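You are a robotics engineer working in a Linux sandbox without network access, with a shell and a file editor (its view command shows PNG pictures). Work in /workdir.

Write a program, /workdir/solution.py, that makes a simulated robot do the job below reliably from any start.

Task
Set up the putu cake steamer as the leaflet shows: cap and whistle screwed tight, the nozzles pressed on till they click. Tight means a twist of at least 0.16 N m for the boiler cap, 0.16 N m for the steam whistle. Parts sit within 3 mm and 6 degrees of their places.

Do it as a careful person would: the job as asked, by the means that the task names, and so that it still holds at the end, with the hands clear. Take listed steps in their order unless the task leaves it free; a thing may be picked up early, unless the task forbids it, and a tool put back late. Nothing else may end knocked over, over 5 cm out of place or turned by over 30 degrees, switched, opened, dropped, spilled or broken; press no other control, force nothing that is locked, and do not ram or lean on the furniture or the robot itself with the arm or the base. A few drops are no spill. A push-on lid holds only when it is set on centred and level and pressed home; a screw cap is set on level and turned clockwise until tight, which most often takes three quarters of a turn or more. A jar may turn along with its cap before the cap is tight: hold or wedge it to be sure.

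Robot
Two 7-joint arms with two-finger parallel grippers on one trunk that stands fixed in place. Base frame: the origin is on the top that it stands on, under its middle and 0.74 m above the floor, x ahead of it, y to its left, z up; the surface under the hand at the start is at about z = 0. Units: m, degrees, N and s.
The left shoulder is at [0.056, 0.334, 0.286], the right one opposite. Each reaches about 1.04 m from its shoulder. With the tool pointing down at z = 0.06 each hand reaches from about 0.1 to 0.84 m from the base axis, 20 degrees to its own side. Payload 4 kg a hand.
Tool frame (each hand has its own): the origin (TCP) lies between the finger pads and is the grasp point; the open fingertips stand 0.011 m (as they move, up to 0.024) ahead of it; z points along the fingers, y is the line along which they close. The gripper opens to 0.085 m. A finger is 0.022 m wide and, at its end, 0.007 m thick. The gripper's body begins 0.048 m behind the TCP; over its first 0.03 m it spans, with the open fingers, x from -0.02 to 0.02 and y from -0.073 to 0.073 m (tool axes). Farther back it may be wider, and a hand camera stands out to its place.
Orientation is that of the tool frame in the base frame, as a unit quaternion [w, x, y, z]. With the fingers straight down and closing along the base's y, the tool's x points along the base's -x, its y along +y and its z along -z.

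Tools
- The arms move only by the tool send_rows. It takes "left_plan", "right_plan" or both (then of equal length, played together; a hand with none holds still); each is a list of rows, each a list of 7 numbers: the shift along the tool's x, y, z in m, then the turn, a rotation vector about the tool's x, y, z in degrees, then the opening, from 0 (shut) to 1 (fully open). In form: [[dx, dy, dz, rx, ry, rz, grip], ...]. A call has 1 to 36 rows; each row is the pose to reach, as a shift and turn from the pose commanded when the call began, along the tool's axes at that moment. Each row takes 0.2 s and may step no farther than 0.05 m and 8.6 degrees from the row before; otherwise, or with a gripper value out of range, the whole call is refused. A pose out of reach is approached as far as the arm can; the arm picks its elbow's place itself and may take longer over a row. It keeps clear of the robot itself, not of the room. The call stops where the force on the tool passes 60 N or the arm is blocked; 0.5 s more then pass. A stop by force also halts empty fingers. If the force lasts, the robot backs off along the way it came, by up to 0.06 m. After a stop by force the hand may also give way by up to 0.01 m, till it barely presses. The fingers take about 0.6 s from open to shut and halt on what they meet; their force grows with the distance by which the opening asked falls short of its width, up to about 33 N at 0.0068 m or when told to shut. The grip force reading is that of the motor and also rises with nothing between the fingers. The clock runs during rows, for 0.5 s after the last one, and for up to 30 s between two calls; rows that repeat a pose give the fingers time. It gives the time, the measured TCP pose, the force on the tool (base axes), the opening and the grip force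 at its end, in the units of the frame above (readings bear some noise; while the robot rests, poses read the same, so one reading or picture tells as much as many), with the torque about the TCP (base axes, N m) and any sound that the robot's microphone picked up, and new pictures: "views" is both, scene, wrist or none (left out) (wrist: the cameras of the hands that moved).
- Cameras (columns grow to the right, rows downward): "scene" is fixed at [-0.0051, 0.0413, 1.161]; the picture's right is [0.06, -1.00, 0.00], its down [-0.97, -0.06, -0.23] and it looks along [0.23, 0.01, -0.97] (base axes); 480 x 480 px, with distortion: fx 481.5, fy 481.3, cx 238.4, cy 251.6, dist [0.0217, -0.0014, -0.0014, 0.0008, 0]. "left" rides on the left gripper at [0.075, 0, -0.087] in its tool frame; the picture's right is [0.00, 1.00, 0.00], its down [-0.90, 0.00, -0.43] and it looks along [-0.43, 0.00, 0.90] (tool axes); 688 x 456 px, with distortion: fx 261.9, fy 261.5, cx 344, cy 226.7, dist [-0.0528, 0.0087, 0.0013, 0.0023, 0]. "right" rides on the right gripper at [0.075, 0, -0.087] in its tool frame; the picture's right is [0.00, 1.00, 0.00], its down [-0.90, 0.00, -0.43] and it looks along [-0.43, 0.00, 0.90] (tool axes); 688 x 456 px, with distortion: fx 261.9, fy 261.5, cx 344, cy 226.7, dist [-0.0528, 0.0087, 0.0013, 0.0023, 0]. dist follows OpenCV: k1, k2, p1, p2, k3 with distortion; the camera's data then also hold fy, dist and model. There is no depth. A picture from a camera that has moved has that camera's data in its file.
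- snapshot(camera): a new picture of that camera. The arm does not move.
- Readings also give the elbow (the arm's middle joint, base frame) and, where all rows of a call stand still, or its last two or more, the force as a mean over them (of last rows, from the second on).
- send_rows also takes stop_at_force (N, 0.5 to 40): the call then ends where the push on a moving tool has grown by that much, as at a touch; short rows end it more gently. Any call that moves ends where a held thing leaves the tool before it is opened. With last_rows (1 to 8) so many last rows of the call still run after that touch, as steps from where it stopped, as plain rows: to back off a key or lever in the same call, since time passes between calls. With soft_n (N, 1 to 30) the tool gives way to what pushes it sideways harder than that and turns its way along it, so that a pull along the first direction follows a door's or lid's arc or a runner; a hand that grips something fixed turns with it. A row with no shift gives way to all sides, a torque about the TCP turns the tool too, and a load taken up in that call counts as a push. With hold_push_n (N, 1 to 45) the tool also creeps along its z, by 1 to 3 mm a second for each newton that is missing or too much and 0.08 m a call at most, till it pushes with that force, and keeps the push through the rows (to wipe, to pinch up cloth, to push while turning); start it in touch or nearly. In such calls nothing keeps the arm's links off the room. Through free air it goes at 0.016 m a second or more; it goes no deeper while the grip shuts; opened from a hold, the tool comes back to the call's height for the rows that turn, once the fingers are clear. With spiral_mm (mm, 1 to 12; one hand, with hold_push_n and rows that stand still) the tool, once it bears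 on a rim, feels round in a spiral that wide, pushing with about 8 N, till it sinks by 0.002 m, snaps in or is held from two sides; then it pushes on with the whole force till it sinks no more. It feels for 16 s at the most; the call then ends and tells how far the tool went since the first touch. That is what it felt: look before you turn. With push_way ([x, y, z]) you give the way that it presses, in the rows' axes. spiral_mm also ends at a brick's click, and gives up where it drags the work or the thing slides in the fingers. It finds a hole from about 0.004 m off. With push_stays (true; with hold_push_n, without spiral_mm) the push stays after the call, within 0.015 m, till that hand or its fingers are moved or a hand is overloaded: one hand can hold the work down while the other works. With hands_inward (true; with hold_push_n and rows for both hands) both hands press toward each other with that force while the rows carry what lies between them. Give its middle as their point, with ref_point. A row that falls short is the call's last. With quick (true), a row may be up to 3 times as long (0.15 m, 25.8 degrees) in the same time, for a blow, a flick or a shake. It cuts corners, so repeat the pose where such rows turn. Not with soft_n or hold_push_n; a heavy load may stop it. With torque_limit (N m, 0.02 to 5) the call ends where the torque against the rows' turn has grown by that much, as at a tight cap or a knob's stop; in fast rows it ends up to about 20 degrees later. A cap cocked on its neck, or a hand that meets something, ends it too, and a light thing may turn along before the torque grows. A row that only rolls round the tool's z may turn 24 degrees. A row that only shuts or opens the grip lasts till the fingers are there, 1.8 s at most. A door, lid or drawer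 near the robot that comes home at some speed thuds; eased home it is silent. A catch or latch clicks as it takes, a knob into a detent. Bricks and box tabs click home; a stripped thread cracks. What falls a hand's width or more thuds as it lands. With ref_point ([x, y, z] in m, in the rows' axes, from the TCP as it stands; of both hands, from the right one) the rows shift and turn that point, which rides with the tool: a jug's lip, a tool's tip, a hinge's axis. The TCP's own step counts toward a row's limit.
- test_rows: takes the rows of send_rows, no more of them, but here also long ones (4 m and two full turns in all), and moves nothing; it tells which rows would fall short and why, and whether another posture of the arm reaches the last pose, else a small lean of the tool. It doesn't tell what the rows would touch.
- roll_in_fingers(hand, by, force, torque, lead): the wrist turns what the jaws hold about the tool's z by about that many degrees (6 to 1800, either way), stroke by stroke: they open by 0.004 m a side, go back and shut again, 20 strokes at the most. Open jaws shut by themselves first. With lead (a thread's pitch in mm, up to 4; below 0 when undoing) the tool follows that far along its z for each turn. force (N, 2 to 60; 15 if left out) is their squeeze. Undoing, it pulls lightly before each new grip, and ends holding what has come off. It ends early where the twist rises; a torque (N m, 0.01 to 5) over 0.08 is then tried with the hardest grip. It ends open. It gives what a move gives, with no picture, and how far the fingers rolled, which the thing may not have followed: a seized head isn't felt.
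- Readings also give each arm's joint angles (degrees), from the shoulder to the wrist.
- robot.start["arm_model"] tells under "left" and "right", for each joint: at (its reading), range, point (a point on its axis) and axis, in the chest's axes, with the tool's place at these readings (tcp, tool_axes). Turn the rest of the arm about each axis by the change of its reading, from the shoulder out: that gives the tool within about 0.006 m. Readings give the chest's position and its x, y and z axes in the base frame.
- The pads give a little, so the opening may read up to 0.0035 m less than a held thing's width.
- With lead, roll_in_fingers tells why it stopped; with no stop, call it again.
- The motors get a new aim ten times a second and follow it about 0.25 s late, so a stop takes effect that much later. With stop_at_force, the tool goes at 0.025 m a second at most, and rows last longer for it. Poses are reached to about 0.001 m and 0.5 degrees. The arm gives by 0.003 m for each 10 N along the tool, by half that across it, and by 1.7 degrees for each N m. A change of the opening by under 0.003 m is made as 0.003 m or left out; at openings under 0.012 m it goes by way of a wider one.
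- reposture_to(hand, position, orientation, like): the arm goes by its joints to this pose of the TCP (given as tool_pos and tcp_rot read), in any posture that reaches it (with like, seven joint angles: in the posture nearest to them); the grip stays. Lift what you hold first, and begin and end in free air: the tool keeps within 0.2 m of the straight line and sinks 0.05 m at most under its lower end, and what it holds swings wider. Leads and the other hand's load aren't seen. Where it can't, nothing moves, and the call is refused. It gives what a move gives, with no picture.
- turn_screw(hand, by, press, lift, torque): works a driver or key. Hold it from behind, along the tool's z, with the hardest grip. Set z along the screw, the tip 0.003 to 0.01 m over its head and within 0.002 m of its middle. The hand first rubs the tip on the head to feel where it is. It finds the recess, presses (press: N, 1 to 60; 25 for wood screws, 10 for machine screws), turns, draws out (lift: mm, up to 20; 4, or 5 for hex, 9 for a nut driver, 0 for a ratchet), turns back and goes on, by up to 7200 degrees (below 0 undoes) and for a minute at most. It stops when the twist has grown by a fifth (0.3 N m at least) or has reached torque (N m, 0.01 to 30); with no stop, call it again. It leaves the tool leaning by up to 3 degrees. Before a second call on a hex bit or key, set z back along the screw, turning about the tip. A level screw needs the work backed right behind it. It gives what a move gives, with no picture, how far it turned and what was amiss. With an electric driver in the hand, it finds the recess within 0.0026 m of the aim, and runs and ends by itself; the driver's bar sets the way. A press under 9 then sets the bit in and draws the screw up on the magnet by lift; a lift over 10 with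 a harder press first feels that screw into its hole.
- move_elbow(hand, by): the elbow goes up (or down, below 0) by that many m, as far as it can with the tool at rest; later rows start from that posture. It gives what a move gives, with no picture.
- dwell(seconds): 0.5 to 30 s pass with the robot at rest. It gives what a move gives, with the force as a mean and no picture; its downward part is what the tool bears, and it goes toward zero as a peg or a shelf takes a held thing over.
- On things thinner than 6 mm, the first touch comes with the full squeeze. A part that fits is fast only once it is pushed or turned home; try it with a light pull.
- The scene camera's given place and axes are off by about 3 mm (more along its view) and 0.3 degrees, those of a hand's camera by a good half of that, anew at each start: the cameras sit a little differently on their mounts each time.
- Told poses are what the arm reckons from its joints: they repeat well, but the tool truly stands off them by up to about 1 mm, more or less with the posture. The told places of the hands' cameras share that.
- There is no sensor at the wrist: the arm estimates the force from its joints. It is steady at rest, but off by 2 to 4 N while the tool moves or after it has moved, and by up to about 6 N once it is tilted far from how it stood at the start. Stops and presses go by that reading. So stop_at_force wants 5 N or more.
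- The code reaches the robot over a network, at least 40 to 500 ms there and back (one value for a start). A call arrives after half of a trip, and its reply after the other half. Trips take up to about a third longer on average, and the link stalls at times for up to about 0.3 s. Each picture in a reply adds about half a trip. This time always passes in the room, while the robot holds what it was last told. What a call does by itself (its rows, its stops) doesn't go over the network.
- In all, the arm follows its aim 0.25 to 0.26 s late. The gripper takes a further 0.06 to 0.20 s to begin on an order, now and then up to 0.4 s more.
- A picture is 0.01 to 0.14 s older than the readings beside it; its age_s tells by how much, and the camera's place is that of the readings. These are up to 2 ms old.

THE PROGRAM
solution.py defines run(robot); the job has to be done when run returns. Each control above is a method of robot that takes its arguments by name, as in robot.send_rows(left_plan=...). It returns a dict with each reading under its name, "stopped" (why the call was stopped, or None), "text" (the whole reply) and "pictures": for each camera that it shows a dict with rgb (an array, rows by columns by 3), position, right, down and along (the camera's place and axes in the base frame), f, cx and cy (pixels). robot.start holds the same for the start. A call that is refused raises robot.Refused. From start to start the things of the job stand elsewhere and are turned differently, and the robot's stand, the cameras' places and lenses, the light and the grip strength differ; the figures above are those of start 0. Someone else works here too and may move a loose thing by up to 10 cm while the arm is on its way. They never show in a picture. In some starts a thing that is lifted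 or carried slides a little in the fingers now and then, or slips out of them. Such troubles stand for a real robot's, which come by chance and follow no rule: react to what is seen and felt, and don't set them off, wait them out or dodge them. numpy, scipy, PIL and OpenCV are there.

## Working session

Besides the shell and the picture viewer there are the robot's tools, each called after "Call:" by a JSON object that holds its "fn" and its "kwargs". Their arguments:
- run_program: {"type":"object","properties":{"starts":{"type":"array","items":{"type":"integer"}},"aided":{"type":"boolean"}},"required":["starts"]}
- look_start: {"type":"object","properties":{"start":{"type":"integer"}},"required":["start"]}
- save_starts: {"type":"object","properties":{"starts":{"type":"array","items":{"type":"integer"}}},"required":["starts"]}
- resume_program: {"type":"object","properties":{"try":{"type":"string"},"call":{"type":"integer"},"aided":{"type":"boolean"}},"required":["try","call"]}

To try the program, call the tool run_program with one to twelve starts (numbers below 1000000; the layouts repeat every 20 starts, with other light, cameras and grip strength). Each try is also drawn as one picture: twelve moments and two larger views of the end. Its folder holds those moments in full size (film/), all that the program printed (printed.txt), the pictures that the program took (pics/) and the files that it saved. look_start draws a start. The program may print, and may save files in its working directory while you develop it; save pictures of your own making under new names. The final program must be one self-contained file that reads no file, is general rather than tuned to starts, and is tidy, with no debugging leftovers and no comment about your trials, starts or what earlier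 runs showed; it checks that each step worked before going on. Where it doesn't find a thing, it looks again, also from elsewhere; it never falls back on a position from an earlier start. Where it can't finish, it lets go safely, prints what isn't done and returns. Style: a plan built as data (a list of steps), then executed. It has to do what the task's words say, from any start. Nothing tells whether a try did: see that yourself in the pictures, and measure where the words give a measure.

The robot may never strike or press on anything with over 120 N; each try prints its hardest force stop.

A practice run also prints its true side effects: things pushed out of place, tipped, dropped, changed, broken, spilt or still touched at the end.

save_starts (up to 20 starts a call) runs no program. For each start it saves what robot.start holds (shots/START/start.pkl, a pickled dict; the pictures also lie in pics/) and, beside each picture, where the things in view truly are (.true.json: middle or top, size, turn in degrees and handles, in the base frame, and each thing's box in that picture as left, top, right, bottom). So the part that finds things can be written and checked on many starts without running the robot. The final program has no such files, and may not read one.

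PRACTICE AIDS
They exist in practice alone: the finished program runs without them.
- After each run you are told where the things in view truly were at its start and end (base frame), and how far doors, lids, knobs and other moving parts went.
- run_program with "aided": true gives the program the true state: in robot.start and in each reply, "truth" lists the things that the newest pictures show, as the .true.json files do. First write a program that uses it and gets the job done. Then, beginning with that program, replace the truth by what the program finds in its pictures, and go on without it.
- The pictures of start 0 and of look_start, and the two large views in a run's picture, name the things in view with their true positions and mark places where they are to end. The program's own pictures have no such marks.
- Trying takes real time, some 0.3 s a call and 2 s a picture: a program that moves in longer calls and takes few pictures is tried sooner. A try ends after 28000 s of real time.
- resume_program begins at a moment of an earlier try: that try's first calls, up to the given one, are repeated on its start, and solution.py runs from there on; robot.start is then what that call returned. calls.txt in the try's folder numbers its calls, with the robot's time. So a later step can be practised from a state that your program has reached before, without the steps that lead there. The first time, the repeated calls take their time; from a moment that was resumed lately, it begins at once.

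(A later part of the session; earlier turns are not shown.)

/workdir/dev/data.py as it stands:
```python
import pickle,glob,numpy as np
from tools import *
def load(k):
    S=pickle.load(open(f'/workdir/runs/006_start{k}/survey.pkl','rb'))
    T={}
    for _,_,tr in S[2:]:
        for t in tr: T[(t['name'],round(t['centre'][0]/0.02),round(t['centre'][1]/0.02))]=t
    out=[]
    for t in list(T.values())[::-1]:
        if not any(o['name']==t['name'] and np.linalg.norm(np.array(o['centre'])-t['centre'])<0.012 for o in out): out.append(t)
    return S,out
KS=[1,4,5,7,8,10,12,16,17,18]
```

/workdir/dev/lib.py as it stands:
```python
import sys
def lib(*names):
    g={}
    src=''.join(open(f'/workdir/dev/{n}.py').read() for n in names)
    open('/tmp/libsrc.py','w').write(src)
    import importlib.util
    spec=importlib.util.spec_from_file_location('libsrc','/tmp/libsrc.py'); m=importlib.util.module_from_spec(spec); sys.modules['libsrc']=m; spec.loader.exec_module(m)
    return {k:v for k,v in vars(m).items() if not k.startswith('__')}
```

```bash
cd /workdir/dev; cat m6_hand.py
```

```text
# ---------------------------------------------------------------- moving a hand

ARM_MARGIN, TRAVEL_MARGIN, TRAVEL_HEIGHT = 0.015, 0.02, 0.09
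SAME_POSTURE = 0.08
REST_POSTURE = np.radians([0, -22, 0, 108, 0, 94, 150])


@dataclass
class Options:
    """Ways to go along one of several paths: the path's index, the posture at its free end, the cost."""
    which: np.ndarray
    postures: np.ndarray
    costs: np.ndarray


def travel_cost(a, b):
    farthest = np.abs(a - b).max(-1)
    return 0.4 * farthest + 0.6 * (farthest > SAME_POSTURE)


class Hand:
    """One arm with its gripper and camera; its moves are checked against the known room."""

    def __init__(self, name, robot, room):
        self.name, self.robot, self.room = name, robot, room
        self.arm = Kinematics(robot.start["arm_model"][name], np.array(robot.start["chest position"]))
        self.other, self.mount = None, np.zeros(6)
        self.held = None                # the part in its fingers, in the tool frame
        self.heard = ""
        self.read(robot.start)
        self.opening = float(np.clip(self.gap / FULL_GAP, 0, 1))

    def read(self, reply):
        self.position = np.array(reply[self.name + "_tool_pos"])
        self.frame = from_quaternion(reply[self.name + "_tcp_rot"])
        self.posture = np.radians(reply[self.name + "_joint angles"])
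        self.gap = reply[self.name + "_finger_gap"]
        self.heard += str(reply.get("heard", ""))
        if self.held and self.gap < 0.008:
            thing, self.held = self.held.carried(self.position, self.frame), None
            raise Dropped(thing)
        return reply

    def call(self, control, **arguments):
        try:
            return self.read(getattr(self.robot, control)(**arguments))
        except self.robot.Refused as refusal:
            raise StepFailed(f"the {self.name} arm refused to move: {refusal}") from refusal

    def look(self):
        reply = self.call("snapshot", camera=self.name)
        return View(reply["pictures"][self.name], self.gap, self.mount)

    def play(self, rows, **options):
        plan = [[*map(float, row), self.opening] for row in rows]
        return self.call("send_rows", **{self.name + "_plan": plan}, views="none", **options)

    def move(self, position, frame=None, step=0.025, **options):
        """Moves the tool along a straight line; tells whether nothing stopped it."""
        frame = self.frame if frame is None else frame
        row = np.r_[(position - self.position) @ self.frame,
                    Rotation.from_matrix(self.frame.T @ frame).as_rotvec(degrees=True)]
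        count = min(int(max(np.linalg.norm(row[:3]) / step, np.linalg.norm(row[3:5]) / 5, abs(row[5]) / 8)) + 1, 35)
        return not self.play(np.outer(np.r_[np.arange(1, count + 1) / count, 1], row), **options)["stopped"]

    def rise(self, by, **options):
        return self.move(self.position + UP * by, **options)

    def line_up(self, position, frame):
        """Moves the tool through free air to a pose, and trims what is left of the error."""
        for _ in range(3):
            if not self.move(position, frame):
                raise StepFailed(f"the {self.name} hand was stopped")
            if np.linalg.norm(self.position - position) < 0.0007:
                return

    def push_down(self, force, **options):
        return self.play(np.zeros((3, 6)), hold_push_n=force, push_way=(-UP @ self.frame).tolist(), **options)

    def set_gap(self, gap):
        opening = float(np.clip(gap / FULL_GAP, 0, 1))
        if opening != self.opening:
            self.opening = opening
            self.play(np.zeros((1, 6)))

    def let_go(self):
        gap, self.held = self.gap + GRIP_PLAY, None
        self.set_gap(gap)

    def tool_balls(self):
        """The balls, in the tool frame, that cover the gripper and what it holds."""
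        if self.held is None:
            return hand_balls(self.gap)
        solid = self.held.kind.solid
        load = [[*(self.held.origin + self.held.axis * z), solid.radius] for z in np.linspace(0, solid.height, 4)]
        return np.vstack([hand_balls(self.gap), load])

    def balls(self, postures, tool_balls):
        """The centres of the arm's balls and of the given balls of the tool frame."""
        position, frame, _, _, arm = self.arm.forward(postures)
        return arm, position[:, None] + tool_balls[:, :3] @ frame.transpose(0, 2, 1)

    def bulk(self, posture=None):
        """The balls that cover this arm, as it stands or in another posture."""
        tool = self.tool_balls()
        arm, hand = self.balls((self.posture if posture is None else posture)[None], tool)
        return np.c_[np.vstack([arm[0], hand[0]]), np.r_[ARM_BALLS[:, 3], tool[:, 3]]]

    def options(self, path, gap, without=()):
        """Postures from which the tool can go along paths; path lists their poses, the free end last."""
        tool, bodies = hand_balls(gap), self.room.bodies(without)
        pads = tool[:, 3] < 0.004
        risk = np.zeros(len(path[0][0]))
        for positions, frames in path:
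            centres = positions[:, None] + tool[:, :3] @ frames.transpose(0, 2, 1)
            to_column = ball_distance(centres, self.bulk()[:COLUMN_BALLS]) - 0.006
            centres = centres + np.outer(pads, UP * 0.005)
            clear = np.min([body_distance(centres, bodies), centres[..., 2] + 0.01 * pads, to_column], 0) - tool[:, 3]
            risk = np.maximum(risk, hazard(clear[:, pads].min(1), 0.001, 0.002)
                              + hazard(clear[:, ~pads].min(1), 0.002, 0.005))
        which = np.flatnonzero(np.isfinite(risk))
        if len(which) == 0:
            return Options(which, np.empty((0, 7)), np.empty(0))
        postures, index = self.arm.postures(path[0][0][which], path[0][1][which])
        which, strain = which[index], np.zeros(len(index))
        for positions, frames in path:
            if len(which):
                postures, good = self.arm.follow(postures, positions[which], frames[which])
                arm = self.arm.forward(postures)[4][:, COLUMN_BALLS:]
                clear = np.minimum(body_distance(arm, bodies), arm[..., 2]) - ARM_BALLS[COLUMN_BALLS:, 3]
                strain = np.maximum(strain, hazard(clear.min(1), 0.008, 0.012) + self.arm.awkwardness(postures))
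                good &= np.isfinite(strain)
                postures, which, strain = postures[good], which[good], strain[good]
        return Options(which, postures, risk[which] + strain)

    def spare(self, postures):
        """The room left in each posture: around the arm, around the tool, and under the tool."""
        balls = self.tool_balls()
        arm, tool = self.balls(postures, balls)
        column = np.c_[arm[0, :COLUMN_BALLS], ARM_BALLS[:COLUMN_BALLS, 3]]
        arm, radii = arm[:, COLUMN_BALLS:], ARM_BALLS[COLUMN_BALLS:, 3]
        other = self.other.bulk() + [0, 0, 0, 0.015]
        around_arm = np.minimum(self.room.distance(arm), ball_distance(arm, other)) - radii
        around_tool = np.minimum(self.room.distance(tool), ball_distance(tool, np.vstack([other, column]))) - balls[:, 3]
        return around_arm.min(1), around_tool.min(1), (tool[..., 2] - balls[:, 3]).min(1)

    def route(self, goal):
        """The postures to pass on a clear way to the goal, or None."""
        ends = np.array([self.posture, goal])
        wanted = np.minimum([ARM_MARGIN, TRAVEL_MARGIN, TRAVEL_HEIGHT], np.min(self.spare(ends), axis=1) - 0.002)
        position, frame = self.arm.forward(ends)[:2]
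        nodes = list(ends)
        for rise in (0.04, 0.1, 0.18):
            raised, good = self.arm.follow(ends, position + UP * rise, frame, 8)
            nodes += list(raised[good])
        middle = ends.mean(0)
        nodes += [np.r_[heading, np.radians([lean, 0, bend, 0, 180 - lean - bend]), roll]
                  for lean, bend in ((10, 100), (-5, 95)) for roll in (*ends[:, 6], middle[6])
                  for heading in (middle[0], 0.6 * np.sign(self.arm.shoulder[1]))]

        def clear(a, b):
            way = np.linspace(a, b, int(np.abs(b - a)[:6].max() / 0.04 + abs(b - a)[6] / 0.15) + 3)
            return (np.min(self.spare(way), axis=1) >= wanted).all()

        reached, queue = set(), [(0.0, 0.0, [0])]
        while queue:
            _, cost, path = heapq.heappop(queue)
            if path[-1] in reached or (len(path) > 1 and not clear(nodes[path[-2]], nodes[path[-1]])):
                continue
            if path[-1] == 1:
                return [nodes[i] for i in path[1:]]
            reached.add(path[-1])
            for i, node in enumerate(nodes):
                longer = cost + 0.4 + np.abs(node - nodes[path[-1]]).max()
                heapq.heappush(queue, (longer + np.abs(goal - node).max(), longer, path + [i]))
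        return None

    def travel(self, goal):
        """Goes to a posture through free air; the other arm makes way where it has to."""
        there = self.bulk(goal)
        crowded = (ball_distance(there[:, :3], self.other.bulk()) - there[:, 3]).min() < 0.12
        route = None if crowded else self.route(goal)
        if route is None:
            self.other.rest()
            route = self.route(goal)
        self.go_along(route)

    def go_along(self, route):
        if route is None:
            raise StepFailed(f"the {self.name} arm has no clear way")
        for posture in route:
            position, frame = (a[0] for a in self.arm.forward(posture[None])[:2])
            reply = self.call("reposture_to", hand=self.name, position=position.tolist(),
                              orientation=to_quaternion(frame), like=np.degrees(posture).tolist())
            if reply["stopped"] or np.linalg.norm(self.position - position) > 0.01:
                raise StepFailed(f"the {self.name} arm was stopped on its way")

    def rest(self):
        """Folds the arm up over its own column, out of the other arm's way."""
        posture = np.r_[REST_POSTURE[:6], np.clip(self.posture[6], -REST_POSTURE[6], REST_POSTURE[6])]
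        if np.abs(posture - self.posture).max() > 0.2:
            self.go_along(self.route(posture))


def hazard(clearance, least, fade):
    """The cost of passing something so closely."""
    return np.where(clearance > least, 4 * np.exp((least - np.maximum(clearance, least)) / fade), np.inf)
```

```bash
cd /workdir/dev; cat m7_job.py; cat dbg.py; cat fake.py
```

```text
# ---------------------------------------------------------------- the plan

@dataclass
class Step:
    """One part to fit. Heights are those of its base: when it is set on, and when it is fast."""
    kind: Kind
    socket: str
    fastening: str
    seat: float
    home: float

    def __str__(self):
        return f"{self.kind.name} on the {self.socket}"


STUBS = ["stub 1", "stub 2", "stub 3", "stub 4"]
PLAN = [
    Step(CAP, "neck", "thread", 0.128, 0.123),
    Step(WHISTLE, "stud", "thread", 0.124, 0.119),
    *[Step(NOZZLE, stub, "click", 0.115, 0.115) for stub in STUBS],
    *[Step(DISC, stub, "loose", 0.137, 0.137) for stub in STUBS],
    *[Step(GREEN_TUBE, stub, "loose", 0.137, 0.137) for stub in STUBS[0::2]],
    *[Step(YELLOW_TUBE, stub, "loose", 0.137, 0.137) for stub in STUBS[1::2]],
]
# Where the cameras go to look over the table, and to look further for what is still missing.
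LOOKOUTS = [(0.37, 0.28, 0.38), (0.24, 0.27, 0.35), (0.33, -0.02, 0.38), (0.37, -0.28, 0.37), (0.21, -0.28, 0.34)]
FURTHER_LOOKOUTS = [(0.3, 0.4, 0.36), (0.16, 0.12, 0.36), (0.16, -0.12, 0.36), (0.25, -0.48, 0.34),
                    (0.5, -0.1, 0.38), (0.52, -0.42, 0.36)]
SHELF = (0.0, 0.03, BOILER_TOP)     # free spot on the boiler where a part is put down for a new grip
TWIST, STROKE, PITCH_MM, MOST_STROKES = 0.35, 120, 1.7, 24
CLICK_FORCE, LIFT = 35, 0.095
TRIES = 8


# ---------------------------------------------------------------- choosing how to take and to put

YAWS = np.arange(0, 360, 15)
LEANS = (0, 12, 24, 35, 45, 55, -14, -28)
LYING_LEANS = np.arange(-40, 65, 8)
COMFORTABLE, REGRIP_COST = 7.0, 6.0


@dataclass
class Way:
    """A hand's way from a posture in free air to a pose at the work."""
    hand: Hand
    posture: np.ndarray
    position: np.ndarray
    frame: np.ndarray
    cost: float
    thing: Thing = None
    to_shelf: bool = False


def cheapest(ways):
    return min((way for way in ways if way), key=lambda way: way.cost, default=None)


def best_way(hand, options, poses, extra=0.0, **details):
    if len(options.which) == 0:
        return None
    costs = options.costs + extra + travel_cost(options.postures, hand.posture)
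    i = costs.argmin()
    if np.isinf(costs[i]):
        return None
    return Way(hand, options.postures[i], poses[0][options.which[i]], poses[1][options.which[i]], costs[i], **details)


def grip_width(thing):
    return 2 * thing.kind.solid.radius_at(thing.grip[0])


def grip_poses(thing, floor, leans):
    """Tool poses that hold the thing with the fingers closing level, and the lean of each."""
    height, depth = thing.grip
    yaws = YAWS if thing.stands else np.degrees(np.arctan2(thing.axis[1], thing.axis[0])) + np.array([0, 180])
    yaws, leans = (a.ravel() for a in np.meshgrid(yaws, leans))
    frames, tip = tool_frame(yaws, leans), fingertip(grip_width(thing))
    on_pad = np.c_[-0.006 * np.clip(leans / 15, -1, 1), 0 * leans, np.full(len(leans), tip - depth)]
    positions = thing.origin + thing.axis * height - np.einsum("nij,nj->ni", frames, on_pad)
    lowest = positions[:, 2] + tip * frames[:, 2, 2] - 0.011 * np.abs(frames[:, 2, 0])
    return positions + np.outer(np.maximum(floor + 0.0015 - lowest, 0), UP), frames, leans


def held_pose(thing, position, frame):
    """The thing in the tool frame, once the fingers have centred it."""
    held = thing.seen_from(position, frame)
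    axis = unit(held.axis * [1, 0, 1])
    return Thing(thing.kind, (held.origin + (held.axis - axis) * thing.grip[0]) * [1, 0, 1], axis)


def put_poses(held, spot, tilt, yaws):
    """Tool poses at which the held part rests on the spot with this tilt, and the lean of each."""
    poses = []
    for signed_tilt in {tilt, -tilt}:
        lean = (np.degrees(np.arctan2(held.axis[0], -held.axis[2])) + signed_tilt + 180) % 360 - 180
        frame = tool_frame(0, lean)
        frame = turn_between(frame @ held.axis, turn([0, 1, 0], signed_tilt) @ UP) @ frame
        poses += [(turn(UP, yaw) @ frame, lean) for yaw in yaws]
    frames, leans = (np.array(a) for a in zip(*poses))
    return resting(held.kind, spot, tilt).middle - frames @ held.middle, frames, leans


def put_options(hand, held, width, step, shelf_tilt=None):
    """How the hand can put a held part on its socket or, with a tilt given, down on the shelf."""
    room, direct = hand.room, shelf_tilt is None
    spot = room.on_boiler(*SOCKETS[step.socket][1], step.seat) if direct else room.on_boiler(*SHELF)
    positions, frames, leans = put_poses(held, spot, shelf_tilt or 0, yaw_of(hand.frame) + YAWS)
    aside = np.cross(frames[:, :, 1], UP) * np.clip(0.04 + 0.0008 * leans, 0.01, 0.075)[:, None]
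    above = UP * max(0.05, room.top() - spot[2] + 0.014)
    path = [(positions + offset, frames) for offset in (0, above / 2, above, above + aside)]
    options = hand.options(path, width + GRIP_PLAY, [step.socket] if direct else [])
    options.costs += (leans[options.which] / 45) ** 2 + (0 if direct else REGRIP_COST + shelf_tilt / 25)
    return options, (positions, frames)


def way_to_put(hand, step):
    def way(tilt):
        return best_way(hand, *put_options(hand, hand.held, hand.gap, step, tilt), to_shelf=tilt is not None)

    direct = way(None)
    if direct and direct.cost < COMFORTABLE:
        return direct
    return cheapest([direct] + [way(tilt) for tilt in step.kind.rests if tilt <= 100])


def ways_to_take(hand, thing, step, shelf_tilts, failures):
    """The best grip for each lean, reckoned together with putting the part where it has to go."""
    width = grip_width(thing)
    positions, frames, leans = grip_poses(thing, thing.lowest, LEANS if thing.stands else LYING_LEANS)
    takes = hand.options([(positions + UP * rise, frames) for rise in (0, LIFT / 2, LIFT)], width + GRIP_PLAY, [thing])
    for position, frame in failures:
        alike = np.linalg.norm(positions - position, axis=1) < 0.02
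        takes.costs += 4 * (alike & (np.abs(frames[:, :, 1] @ frame[:, 1]) > 0.9))[takes.which]
    groups = np.array([np.round(np.arctan2(*(thing.axis @ frame)[[0, 2]]), 1) for frame in frames])
    groups = (leans if thing.stands else groups + 10 * leans)[takes.which]
    for group, tilt in product(np.unique(groups), shelf_tilts):
        chosen = groups == group
        first = takes.which[chosen][0]
        puts, _ = put_options(hand, held_pose(thing, positions[first], frames[first]), width, step, tilt)
        if len(puts.which):
            onward = (puts.costs + travel_cost(takes.postures[chosen][:, None], puts.postures)).min(1)
            options = Options(takes.which[chosen], takes.postures[chosen], takes.costs[chosen])
            yield best_way(hand, options, (positions, frames), onward + (leans[first] / 45) ** 2, thing=thing)


def way_to_take(hands, things, step, failures):
    best = None
    for shelf_tilts in ([None], [tilt for tilt in step.kind.rests if tilt <= 100]):
        for thing in things:
            best = cheapest([best] + [way for hand in hands
                                      for way in ways_to_take(hand, thing, step, shelf_tilts, failures)])
            if best and best.cost < COMFORTABLE:
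                return best
    return best


def way_to_turn(hands, thing, socket):
    """An upright grip on a part that sits on its thread, with room for a whole stroke."""
    positions, frames, _ = grip_poses(thing, 0, [0])
    path = [(positions, frames @ turn(UP, roll)) for roll in np.linspace(STROKE, 0, 7)]
    path.append((positions + UP * LIFT, frames))
    return cheapest(best_way(hand, hand.options(path, grip_width(thing) + GRIP_PLAY, [socket]),
                             (positions, frames), thing=thing) for hand in hands)


def way_to_look(hands, eye, yaws):
    frames = tool_frame(*(a.ravel() for a in np.meshgrid(yaws, (8, 16, 25))))
    poses = np.asarray(eye) - frames @ CAMERA_IN_TOOL, frames
    return cheapest(best_way(hand, hand.options([poses], FULL_GAP), poses, 3.0 * (eye[1] * hand.arm.shoulder[1] < 0))
                    for hand in hands)


# ---------------------------------------------------------------- doing the job

class Job:
    def __init__(self, robot):
        self.robot, self.room = robot, Room()
        self.hands = [Hand(name, robot, self.room) for name in HANDS]
        self.hands[0].other, self.hands[1].other = self.hands[::-1]
        self.failed_grips, self.last_seen = [], {}

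    @property
    def holder(self):
        return next((hand for hand in self.hands if hand.held), None)

    # ------------------------------------------------------------ looking

    def look_from(self, eye, yaws=(-35, -20, 0, 20, 35, 160, 180, 200)):
        """A hand and its view from this place, or None if no camera gets there."""
        way = way_to_look([hand for hand in self.hands if not hand.held], eye, yaws)
        if way is None:
            return None
        try:
            way.hand.set_gap(FULL_GAP)
            way.hand.travel(way.posture)
        except StepFailed:
            return None
        return way.hand, way.hand.look()

    def survey(self):
        """Looks over the table, calibrates the cameras and finds what stands on it."""
        start = self.robot.start
        shots = [(hand, View(start["pictures"][hand.name], hand.gap, hand.mount)) for hand in self.hands
                 if hand.name in start["pictures"]]
        shots += filter(None, map(self.look_from, LOOKOUTS))
        for hand in self.hands:
            own = [view for shooter, view in shots if shooter is hand and view.gap > FULL_GAP - 0.002]
            hand.mount = find_mount(own) if own else hand.mount
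        views, room = [view for _, view in shots], self.room
        room.leaflet = find_leaflet(views) or room.leaflet
        for name, normal, stretch in (("left", LEVEL[1], (0.05, 0.42)), ("back", LEVEL[0], (-0.4, 0.0))):
            room.walls[name] = find_wall(views, normal, stretch) or room.walls[name]
        self.seek_boiler(views)
        room.trays = find_trays(views, room)
        for kind in sorted(dict.fromkeys(step.kind for step in PLAN), key=lambda kind: -kind.solid.height):
            count = sum(step.kind is kind for step in PLAN)
            room.loose += find_parts(views, room, kind, kind.rests[:1])[:count]

    def seek_boiler(self, views):
        eyes = [(0.3, y, 0.4) for y in (0.0, 0.15, -0.15)] + FURTHER_LOOKOUTS
        while not (pose := find_boiler(views, self.room)):
            if not eyes:
                raise StepFailed("the boiler was not found")
            shot = self.look_from(eyes.pop(0))
            views = views[-2:] + ([shot[1]] if shot else [])
        self.room.boiler = pose

    def follow_boiler(self, views, hidden=None):
        """Brings the boiler's pose up to date; tells whether the views show it at all."""
        pose, fit = fit_boiler(views, self.room, *self.room.boiler, hidden)
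        if fit.support < BOILER_SUPPORT or fit.count < 40:
            pose = find_boiler(views, self.room)
        if pose:
            self.room.boiler = pose
        return pose is not None

    def review(self, view, target):
        """Brings the loose parts up to date with a view, for someone may have moved them."""
        room = self.room
        for thing in sorted(room.loose, key=lambda thing: thing is not target):
            hidden = room.hider([thing])
            if not shows(view, thing, hidden):
                continue
            shift, _ = best_shift([view], lambda _: [thing.body], grid(0.001, 0.005, 0.005, 0), hidden)
            seen, likeness = examine([view], thing.nudged(np.r_[shift, 0, 0, 0]), hidden, CLOSE_SPREAD)
            if likeness > thing.kind.least_likeness:
                if thing is target:
                    thing.origin, thing.axis = seen.origin, seen.axis
                continue
            room.loose.remove(thing)
            moved = find_parts([view], room, thing.kind, thing.kind.rests[:1])[:1]
            room.loose += moved or ([] if thing is target else [thing])
            self.last_seen[thing.kind] = thing.middle

    def seek(self, kind):
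        """Looks for a part that is not where it was, first nearby and then all over the table."""
        eyes = LOOKOUTS + FURTHER_LOOKOUTS
        if kind in self.last_seen:
            near = self.last_seen[kind] * [1, 1, 0]
            eyes = [near + UP * 0.36] + sorted(eyes, key=lambda eye: np.linalg.norm(eye - near))
        for eye in eyes:
            shot = self.look_from(eye, YAWS)
            found = shot and find_parts([shot[1]], self.room, kind, kind.rests, (0.002, BOILER_TOP))
            if found:
                self.room.loose.append(found[0])
                return
        raise Hopeless(f"no {kind.name} was found")

    def expected(self, step, height):
        return Thing(step.kind, self.room.on_boiler(*SOCKETS[step.socket][1], height), UP)

    def check(self, hand, step, height):
        """Makes sure by a picture that the part stands on its socket; if not, it counts as loose."""
        view, room = hand.look(), self.room
        self.follow_boiler([view])
        thing = self.expected(step, height)
        seen, likeness = examine([view], thing, room.hider([step.socket]), (0.002, 0.002, 0.0015, 3, 3, 1))
        miss = seen.middle - thing.middle
        if likeness > 0.2 and np.hypot(*miss[:2]) < 0.003 and abs(miss[2]) < 0.004 and seen.tilt < 6:
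            return seen
        room.stacks[step.socket].pop()
        self.last_seen[step.kind] = thing.middle
        if likeness > step.kind.least_likeness:
            room.loose.append(seen)
        raise StepFailed(f"the {step} is not in its place")

    def measure_held(self, hand, view):
        """Fits the held part anew, as it may have slid in the fingers."""
        def placed(held):
            return held.carried(view.tcp, view.tool)

        shifts, guesses = grid(0.001, 0.012, 0, 0.012), []
        for pitch in range(-20, 21, 4):
            held = hand.held.nudged(np.array([0, 0, 0, 0, pitch, 0]))
            shift, score = best_shift([view], lambda _: [placed(held).body], shifts @ view.tool.T)
            guesses.append((score, held.nudged(np.r_[shift @ view.tool, 0, 0, 0])))
        fits = []
        for held, handicap in ((hand.held, 0.0), (max(guesses, key=lambda guess: guess[0])[1], 0.06)):
            fit = fit_edges([view], lambda values, _: [placed(held.nudged(values)).body],
                            [0.001, 0.0003, 0.001, 0.5, 1.5, 0.5])
            fits.append((fit.support - handicap, held.nudged(fit.values)))
        support, held = max(fits, key=lambda fit: fit[0])
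        if support > 0.2:
            hand.held = held

    def aim(self, hand, step):
        """Measures the held part and the socket that it is to go on."""
        views = [hand.look()]
        self.measure_held(hand, views[0])
        held = hand.held

        def hidden(view, points):
            return hidden_by([held.carried(view.tcp, view.tool).body], view, points)

        def socket_shown():
            shape, origin, frame = self.room.fittings(step.socket)[-1]
< truncated lines 318-334 >
...---------------------------------------------------- handling

    def approach(self, choose, observe, what):
        """Brings a hand to the start of the best way, looking and choosing anew until the choice stands."""
        looked = None
        for _ in range(5):
            way = choose()
            if way is None:
                raise StepFailed(f"no hand can {what}")
            if looked is way.hand and np.abs(way.posture - looked.posture).max() < 4 * SAME_POSTURE and (
                    np.linalg.norm(way.position - aimed_at) < 0.02):
                return way
            way.hand.other.rest()
            if way.thing:
                way.hand.set_gap(grip_width(way.thing) + GRIP_PLAY)
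            way.hand.travel(way.posture)
            observe(way)
            looked, aimed_at = way.hand, way.position
        raise StepFailed(f"things kept moving while trying to {what}")

    def reach_down(self, way):
        """Lowers the open fingers round a part, by feel."""
        hand = way.hand
        hand.line_up(way.position + UP * LIFT, way.frame)
        for _ in range(2):
            hand.move(way.position, way.frame, 0.005, stop_at_force=8)
            if np.linalg.norm(hand.position - way.position) < 0.0035:
                return
        self.failed_grips.append((way.position, way.frame))
        hand.move(way.position + UP * LIFT)
        raise StepFailed(f"something is in the way of the {way.thing.kind.name}")

    def take(self, step):
        socket = self.expected(step, 0).origin

        def choose():
            if not any(thing.kind is step.kind for thing in self.room.loose):
                self.seek(step.kind)
            things = [thing for thing in self.room.loose if thing.kind is step.kind]
            things.sort(key=lambda thing: (thing is not self.target, np.linalg.norm(thing.middle - socket)))
            return way_to_take(self.hands, things, step, self.failed_grips)

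        def observe(way):
            self.target = way.thing
            self.review(way.hand.look(), way.thing)

        self.target = None
        way = self.approach(choose, observe, f"take the {step.kind.name}")
        hand, thing = way.hand, way.thing
        self.reach_down(way)
        hand.set_gap(0)
        if abs(hand.gap - grip_width(thing)) > 0.004:
            self.failed_grips.append((way.position, way.frame))
            hand.set_gap(max(hand.gap, grip_width(thing)) + GRIP_PLAY)
            hand.rise(LIFT)
            raise StepFailed(f"the fingers missed the {step.kind.name}")
        self.room.loose.remove(thing)
        hand.held = held_pose(thing, hand.position, hand.frame)
        hand.rise(LIFT)

    def put(self, hand, step):
        """Puts the held part on its socket or, if this grip doesn't allow that, down for a new grip."""
        way = self.approach(lambda: way_to_put(hand, step), lambda _: self.aim(hand, step), f"put the {step}")
        position = way.position + (0 if way.to_shelf else self.socket_offset)
        drop = 0.006 + (0 if way.to_shelf else self.room.top(step.socket) - step.seat)
        clear = UP * (hand.position[2] - position[2])
        hand.line_up(position + clear, way.frame)
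        hand.line_up(position + UP * drop, way.frame)
        if way.to_shelf:
            hand.move(position - UP * 0.004, step=0.002, stop_at_force=6)
            self.room.loose.append(hand.held.carried(hand.position, hand.frame))
        elif not (self.press_on if step.fastening == "click" else self.set_on)(hand, step, position):
            hand.move(position + clear)
            raise StepFailed(f"the {step} did not go home")
        hand.let_go()
        hand.rise(LIFT)
        if not way.to_shelf:
            self.room.stacks[step.socket].append((step.kind, step.seat))
            self.check(hand, step, step.seat)

    def set_on(self, hand, step, position):
        """Lowers the part over its socket; where it lands on the rim, it feels for the way in."""
        slack = min(0.004, (self.room.top(step.socket) - step.seat) / 2)
        hand.move(position - UP * 0.003, step=0.002, stop_at_force=6)
        if hand.position[2] > position[2] + slack:
            hand.push_down(8, spiral_mm=4)
        return abs(hand.position[2] - position[2]) < slack + 0.001

    def press_on(self, hand, step, position):
        hand.heard = ""
        hand.push_down(CLICK_FORCE, spiral_mm=4)
        return "snap" in hand.heard or "click" in hand.heard

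    def tighten(self, step):
        """Takes the part upright and turns it, stroke by stroke, until it bears the twist."""
        def choose():
            return way_to_turn(self.hands, self.target, step.socket)

        def observe(way):
            seen = self.check(way.hand, step, step.seat)
            self.target = Thing(step.kind, np.r_[seen.origin[:2], step.seat], UP)

        self.target = self.expected(step, step.seat)
        way = self.approach(choose, observe, f"turn the {step}")
        hand = way.hand
        self.reach_down(way)
        for _ in range(MOST_STROKES):
            reply = hand.call("roll_in_fingers", hand=hand.name, by=STROKE, force=30, torque=TWIST, lead=PITCH_MM)
            hand.opening = min(hand.gap / FULL_GAP, 1.0)
            tight = "twist" in (reply["stopped"] or "")
            if reply["stopped"]:
                break
            hand.move(np.r_[way.position[:2], max(hand.position[2], way.position[2] + step.home - step.seat)], way.frame)
        hand.rise(LIFT)
        if not tight:
            raise StepFailed(f"the {step} did not get tight")
        self.room.stacks[step.socket][-1] = (step.kind, step.home)
        self.check(hand, step, step.home)

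    def is_on(self, step):
        return any(kind is step.kind for kind, _ in self.room.stacks[step.socket])

    def fit(self, step):
        """Carries out one step of the plan, and mends what goes wrong on the way."""
        for _ in range(TRIES):
            try:
                while not self.is_on(step):
                    if self.holder is None:
                        self.take(step)
                    self.put(self.holder, step)
                if step.fastening == "thread":
                    self.tighten(step)
                return
            except Dropped as drop:
                print(f"{drop}; looking for it")
                self.last_seen[step.kind] = drop.thing.middle
            except Hopeless:
                raise
            except StepFailed as trouble:
                print(f"{trouble}; trying again")
        raise Hopeless(f"the {step} failed {TRIES} times")


def run(robot):
    job, left = Job(robot), list(PLAN)
    try:
        job.survey()
        while left:
            job.fit(left[0])
            left.pop(0)
    except StepFailed as trouble:
        print(f"Giving up: {trouble}.")
    for hand in job.hands:
        hand.rest()
    print("Not done: " + "; ".join(map(str, left)) if left else "The steamer is set up.")


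# ======== debugging wrapper
import pickle as _pk, time as _tm, traceback as _tb
_run = run
_log = open('log.txt', 'w', buffering=1)
_st = {'t': 0.0, 'n': 0, 'calls': 0, 'truth': None}
def L(*a):
    print(f"{_st['t']:6.1f} #{_st['calls']}", *[np.round(x, 4).tolist() if isinstance(x, (np.ndarray, np.floating, float)) else x for x in a], file=_log)
_print = print
class _Spy:
    def __init__(s, r): s.r = r; s.start = r.start; s.Refused = r.Refused
    def __getattr__(s, name):
        f = getattr(s.r, name)
        def g(**kw):
            try: rep = f(**kw)
            except s.r.Refused as e:
                L('REFUSED', name, str(e)[:200]); raise
            _st['t'] = rep.get('time', _st['t']); _st['calls'] += 1
            if rep.get('truth'): _st['truth'] = rep['truth']
            if name != 'snapshot':
                h = kw.get('hand') or ('left' if 'left_plan' in kw else 'right')
                o = {k: v for k, v in kw.items() if k in ('stop_at_force', 'hold_push_n', 'spiral_mm', 'by')}
                ex = {k: v for k, v in rep.items() if not k.startswith(('left', 'right', 'chest', 'truth', 'text', 'pict', 'time', 'arm_')) and v}
                L('   ', name[:4], h[0], o or '', rep[h + '_tool_pos'], 'F', rep[h + '_wrist_force'], 'g', rep[h + '_finger_gap'], 'q', [round(v) for v in rep[h + '_joint angles']], str(ex)[:260] if ex else '')
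            else:
                _st['n'] += 1; _st['pic'] = rep['pictures'][kw['camera']]
            return rep
        return g
def _wrap(owner, name, show):
    f = getattr(owner, name) if isinstance(owner, type) else owner[name]
    def g(*a, **k):
        t0 = _tm.process_time()
        try: r = f(*a, **k)
        except StepFailed as e:
            L('FAIL', name, e); raise
        show(r, a, _tm.process_time() - t0)
        return r
    setattr(owner, name, g) if isinstance(owner, type) else owner.__setitem__(name, g)
def _th(t): return f"{t.kind.name} o={np.round(t.origin * 1000, 1).tolist()} a={np.round(t.axis, 3).tolist()}"
def _true(name, near):
    T = [t for t in _st['truth'] or [] if name.split()[0 if 'tube' in name else -1] in t['name'] and (name != 'boiler' or 'cap' not in t['name'])]
    if not T: return ''
    t = min(T, key=lambda t: np.linalg.norm(np.array(t['centre'])[:2] - near[:2]))
    return f"TRUE err={np.round((near - t['centre']) * 1000, 1).tolist()} tilt={t['tilt']} yaw={t['yaw']}"
def _way(r, a, dt):
    if r is None: L('no way', round(dt, 1)); return
    L('way', r.hand.name, 'cost', round(float(r.cost), 1), 'yaw', round(yaw_of(r.frame)), 'lean', round(float(np.degrees(np.arctan2(r.frame[2, 0], -r.frame[2, 2])))), r.position, 'shelf' if r.to_shelf else '', _th(r.thing) if r.thing else '', _true(r.thing.kind.name, r.thing.middle) if r.thing else '', f'cpu {dt:.1f}')
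for _n in ('way_to_take', 'way_to_put', 'way_to_turn'): _wrap(globals(), _n, _way)
def _look(r, a, dt):
    h = a[0]; rm = h.room
    ser = lambda t: (t.kind.name, t.origin, t.axis)
    _pk.dump({'pic': _st['pic'], 'gap': h.gap, 'mount': h.mount, 'hand': h.name, 'truth': _st['truth'], 'held': h.held and ser(h.held), 'boiler': rm.boiler, 'trays': rm.trays,
              'loose': [ser(t) for t in rm.loose], 'stacks': {s: [(k.name, z) for k, z in v] for s, v in rm.stacks.items()}, 'leaflet': rm.leaflet[1:], 'walls': {k: w[0].middle[0] - 0.5 for k, w in rm.walls.items()}}, open(f"v{_st['n']:03d}.pkl", 'wb'))
    L('look', _st['n'], h.name)
_wrap(Hand, 'look', _look)
_wrap(Job, 'survey', lambda r, a, dt: L('survey', f'cpu {dt:.1f}', len(a[0].room.loose), 'things', [np.round(h.mount * [1000, 1000, 1000, 1, 1, 1], 2).tolist() for h in a[0].hands]))
_wrap(Job, 'measure_held', lambda r, a, dt: L('held', _th(a[1].held), _true(a[1].held.kind.name, a[1].held.carried(a[2].tcp, a[2].tool).middle), f'cpu {dt:.1f}'))
_wrap(Job, 'take', lambda r, a, dt: L('took', _th(a[0].holder.held)))
_wrap(Job, 'aim', lambda r, a, dt: L('aim offset', a[0].socket_offset * 1000))
_wrap(Job, 'check', lambda r, a, dt: L('check ok', (r.middle - a[0].expected(a[2], a[3]).middle) * 1000, round(r.tilt, 1), _true(r.kind.name, r.middle)))
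_wrap(Job, 'fit', lambda r, a, dt: L('DONE', a[1]))
for _n in ('put', 'tighten', 'seek'): _wrap(Job, _n, lambda r, a, dt: None)
_wrap(globals(), 'fit_boiler', lambda r, a, dt: len(a[0]) < 3 and L('boiler', r[0][0] * 1000, round(yaw_of(r[0][1]), 2), 'sup', round(r[1].support, 2), r[1].count, _true('boiler', r[0][0] + UP * 0.068)))
_wrap(globals(), 'examine', lambda r, a, dt: len(a) > 3 and L('  examine', a[1].kind.name, np.round(r[0].middle[:2], 3), round(float(r[1]), 2)))
def run(robot):
    try: _run(_Spy(robot))
    except Exception:
        L(_tb.format_exc()); raise
from lib import lib
globals().update(lib('final'))
from data import *
import time
np.set_printoptions(precision=3,suppress=True,linewidth=200)
KINDS={'green':GREEN_TUBE,'yellow':YELLOW_TUBE,'cap':CAP,'nozzle':NOZZLE,'disc':DISC,'whistle':WHISTLE}
class R:
    def __init__(s,k): s.start=start(k)
def world(k):
    job=Job(R(k)); room=job.room; T=truth(k)+truth(k+20); U=[]
    for t in T:
        if not any(u['name']==t['name'] and np.linalg.norm(np.subtract(u['centre'],t['centre']))<0.015 for u in U): U.append(t)
    for t in U:
        c=np.array(t['centre'])
        if t['name']=='steamer boiler': room.boiler=(c*[1,1,0],turn(UP,t['yaw']))
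        elif 'leaf' in t['name']: room.leaflet=(LEAFLET_BOARD,c*[1,1,0]-[0.095,0,0],turn(UP,t['yaw']+90)@LEAFLET_SLOPE)
        elif 'tray' in t['name']: room.trays.append((c*[1,1,0],turn(UP,t['yaw']+90)))
        else:
            kind=[v for n,v in KINDS.items() if n in t['name']][0]
            room.loose.append(resting(kind,[*c[:2],t['foot_top_z'][0] if kind is not WHISTLE else c[2]-0.0117],kind.rests[0],t['yaw']))
    ymax=max(t.middle[1] for t in room.loose)
    room.walls['left']=wall_body(LEVEL[1],WALL.get(k,max(0.49,ymax+0.07)))
    for h in job.hands: h.posture=REST_POSTURE.copy(); h.position,h.frame=(a[0] for a in h.arm.forward(h.posture[None])[:2])
    return job
WALL={1:.643,4:.593,5:.693,7:.643,8:.543,10:.693,12:.691,16:.495,17:.545,18:.593}
lean=lambda f: round(float(np.degrees(np.arctan2(f[2,0],-f[2,2]))))
def simulate(k):
    job=world(k); room=job.room; out=[]; t0=time.time()
    for step in PLAN:
        for n in range(3):
            things=[t for t in room.loose if t.kind is step.kind]
            if not things: out.append(f'{step.kind.name[-4:]}:absent'); break
            things.sort(key=lambda t:np.linalg.norm(t.middle-job.expected(step,0).origin))
            w=way_to_take(job.hands,things,step,[])
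            if w is None: out.append(f'{step.kind.name[-4:]}:NONE{[np.round(t.middle[:2],2).tolist() for t in things]}'); room.loose.remove(things[0]); break
            h=w.hand; h.other.posture=REST_POSTURE.copy(); h.gap=grip_width(w.thing)+GRIP_PLAY
            r1=h.route(w.posture); h.posture=w.posture; h.frame=w.frame; room.loose.remove(w.thing); h.held=held_pose(w.thing,w.position,w.frame); h.gap=grip_width(w.thing)
            p=way_to_put(h,step); r2=h.route(p.posture); h.posture=p.posture; h.frame=p.frame; held=h.held; h.held=None
            out.append(f"{step.kind.name[-4:]}:{h.name[0]}{w.cost:.0f}/{lean(w.frame)}"+(f">{lean(p.frame)}" if lean(p.frame)!=lean(w.frame) else '')+('S' if p.to_shelf else '')+('' if r1 else '!R1')+('' if r2 else '!R2'))
            h.posture=h.arm.follow(p.posture[None],p.position[None]+UP*LIFT,p.frame[None],8)[0][0]
            if not p.to_shelf: break
            room.loose.append(held.carried(p.position,p.frame))
        room.stacks[step.socket].append((step.kind,step.seat))
        if step.fastening=='thread':
            w=way_to_turn(job.hands,job.expected(step,step.seat),step.socket)
            out.append('turn:NONE' if w is None else f'turn:{w.hand.name[0]}{w.cost:.0f}')
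            if w: w.hand.posture=w.posture; w.hand.frame=w.frame
    print(k,f'{time.time()-t0:.0f}s',' '.join(out),flush=True)
if __name__=='__main__':
    import sys
    for k in sys.argv[1:]: simulate(int(k))
```

```bash
cd /workdir/dev; sed -n 305,340p m7_job.py; cat mk.sh lib.py data.py tools.py; cat /tmp/t1.py; ls /workdir/runs
```

```text
            hand.held = held

    def aim(self, hand, step):
        """Measures the held part and the socket that it is to go on."""
        views = [hand.look()]
        self.measure_held(hand, views[0])
        held = hand.held

        def hidden(view, points):
            return hidden_by([held.carried(view.tcp, view.tool).body], view, points)

        def socket_shown():
            shape, origin, frame = self.room.fittings(step.socket)[-1]
            whole = len(shape.edges((views[-1].eye - origin) @ frame)[0])
            return len(visible_edges(views[-1], shape, origin, frame, hidden)[0]) > 0.7 * whole

        if not socket_shown():
            inward = np.sign((self.room.boiler[0] - hand.position) @ hand.frame[:, 1])
            hand.move(hand.position + hand.frame[:, 1] * inward * 0.04 + UP * 0.01)
            views.append(hand.look())
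        if not self.follow_boiler(views, hidden):
            hand.rise(0.1)
            self.seek_boiler([hand.look()])
            raise StepFailed("the boiler was not where it had been")
        shape, origin, frame = self.room.fittings(step.socket)[-1]
        fit = fit_edges(views, lambda values, _: [(shape, origin + np.r_[values, 0], frame)], [0.0006] * 2,
                        hidden=hidden, reaches=(2, 1.5, 1.5))
        self.socket_offset = np.r_[fit.values, 0] * (fit.support > 0.3)

    # ------------------------------------------------------------ handling

    def approach(self, choose, observe, what):
        """Brings a hand to the start of the best way, looking and choosing anew until the choice stands."""
        looked = None
        for _ in range(5):
            way = choose()
#!/bin/bash
cd /workdir/dev
cat m1_geo.py m2_view.py m3_shapes.py m4_arm.py m5_room.py m6_hand.py m7_job.py > final.py
if [ "$1" = final ]; then cp final.py ../solution.py; else cat final.py dbg.py $@ > ../solution.py; fi
python -m py_compile ../solution.py && wc -l final.py
import sys
def lib(*names):
    g={}
    src=''.join(open(f'/workdir/dev/{n}.py').read() for n in names)
    open('/tmp/libsrc.py','w').write(src)
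    import importlib.util
    spec=importlib.util.spec_from_file_location('libsrc','/tmp/libsrc.py'); m=importlib.util.module_from_spec(spec); sys.modules['libsrc']=m; spec.loader.exec_module(m)
    return {k:v for k,v in vars(m).items() if not k.startswith('__')}
import pickle,glob,numpy as np
from tools import *
def load(k):
    S=pickle.load(open(f'/workdir/runs/006_start{k}/survey.pkl','rb'))
    T={}
    for _,_,tr in S[2:]:
        for t in tr: T[(t['name'],round(t['centre'][0]/0.02),round(t['centre'][1]/0.02))]=t
    out=[]
    for t in list(T.values())[::-1]:
        if not any(o['name']==t['name'] and np.linalg.norm(np.array(o['centre'])-t['centre'])<0.012 for o in out): out.append(t)
    return S,out
KS=[1,4,5,7,8,10,12,16,17,18]
import json,pickle,numpy as np,cv2
def truth(k):
    T={}
    for c in ['scene','left','right']:
        for t in json.load(open(f'/workdir/shots/{k}/pics/000_{c}.true.json'))['things']:
            T[(t['name'],tuple(t['centre']))]=t
    return list(T.values())
def start(k): return pickle.load(open(f'/workdir/shots/{k}/start.pkl','rb'))
def proj(p,P):
    d=np.asarray(P)-p['position']; x=d@p['right']; y=d@p['down']; z=d@p['along']
    z=np.where(z<1e-3,1e-3,z)
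    x=x/z;y=y/z; r2=x*x+y*y; k1,k2,p1,p2,k3=p['dist']
    g=1+k1*r2+k2*r2*r2+k3*r2**3
    u=x*g+2*p1*x*y+p2*(r2+2*x*x); v=y*g+p1*(r2+2*y*y)+2*p2*x*y
    return np.stack([p['f']*u+p['cx'],p['fy']*v+p['cy']],-1)
def warp(p,P):
    uv=proj(p,P).astype(np.float32); return cv2.remap(p['rgb'],uv[...,0],uv[...,1],cv2.INTER_CUBIC)
def mosaic(ims,cols,path):
    h=max(i.shape[0] for i in ims); w=max(i.shape[1] for i in ims); rows=(len(ims)+cols-1)//cols
    W=np.zeros((rows*h,cols*w,3),np.uint8)
    for i,m in enumerate(ims): W[(i//cols)*h:(i//cols)*h+m.shape[0],(i%cols)*w:(i%cols)*w+m.shape[1]]=m
    cv2.imwrite(path,W[...,::-1])
import sys,time; sys.path.insert(0,'/workdir/dev')
from lib import lib
globals().update(lib('m1_geo','m2_view','m3_shapes','m5_room'))
from data import *
np.set_printoptions(precision=3,suppress=True,linewidth=200)
def views(k):
    S,T=load(k)
    V=[View(p,0.085,np.zeros(6)) for h,p,_ in S]
    for h in HANDS: find_mount([v for v,s in zip(V,S) if s[0]==h])
    return V,T
yaw=lambda f: np.degrees(np.arctan2(f[1,0],f[0,0]))
def draw(v,bodies,centre,half=45,scale=5,hidden=None):
    c=v.project(np.array(centre)); M=np.array([[scale,0,(half-c[0])*scale],[0,scale,(half-c[1])*scale]])
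    im=cv2.warpAffine(v.rgb,M,(2*half*scale,)*2,flags=cv2.INTER_CUBIC); im=np.clip(im,0,255).astype(np.uint8)
    for sh,o,f in bodies:
        p,t=visible_edges(v,sh,o,f,hidden)
        if len(p):
            for q in v.project(o+p@f.T): cv2.circle(im,tuple(np.round((q-c+half)*scale).astype(int).tolist()),1,(255,0,255),-1)
    return im
def setup(k):
    V,T=views(k); room=Room(); room.boiler=find_boiler(V,room)[0][3]; TR=find_trays(V,room); room.trays=[p for s,_,p in TR[:2]]
    room.leaflet=(LEAFLET_BOARD,*find_leaflet(V)[2]); room.walls={}
    return V,T,room
if __name__=='__main__':
  for k in KS:
    V,T=views(k); room=Room(); t0=time.time()
    F=find_boiler(V,room); tb=[t for t in T if t['name']=='steamer boiler'][0]
    print(k,'boiler',[(round(f[0],2),f[1],round(f[2],2)) for f in F[:3]],(F[0][3][0][:2]-tb['centre'][:2])*1000,round(yaw(F[0][3][1])-tb['yaw'],1),round(time.time()-t0,1))
    room.boiler=F[0][3]; t0=time.time()
    print('   trays',[(round(float(s),2),round(p,2),o[:2],round(yaw(f))) for s,p,(o,f) in find_trays(V,room)],[(t['centre'][:2],t['yaw']) for t in T if 'tray' in t['name']],round(time.time()-t0,1)); t0=time.time()
    s,p,(o,f)=find_leaflet(V); tl=[t for t in T if 'leaf' in t['name']][0]
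    print('   leaflet',round(s,2),round(p,2),(o[:2]-tl['centre'][:2])*1000,round(yaw(f)-tl['yaw']-90,1),round(time.time()-t0,1))
    for n,al in (([0,1.,0],np.arange(0.1,0.42,0.01)),([1.,0,0],np.arange(-0.4,0.0,0.01))):
        off,g,seen=find_wall(V,np.array(n),al); print('   wall',[off[np.argmax(g>q)].round(3) for q in (0.1,0.5,0.9)],g[off>off[np.argmax(g>0.5)]][:20].mean().round(2))
002_start0
003_start0
004_start0
006_start1
006_start10
006_start12
006_start16
006_start17
006_start18
006_start4
006_start5
006_start7
006_start8
007_start0
008_start0
009_start0
010_start0
011_start0
012_start0
013_start0
```

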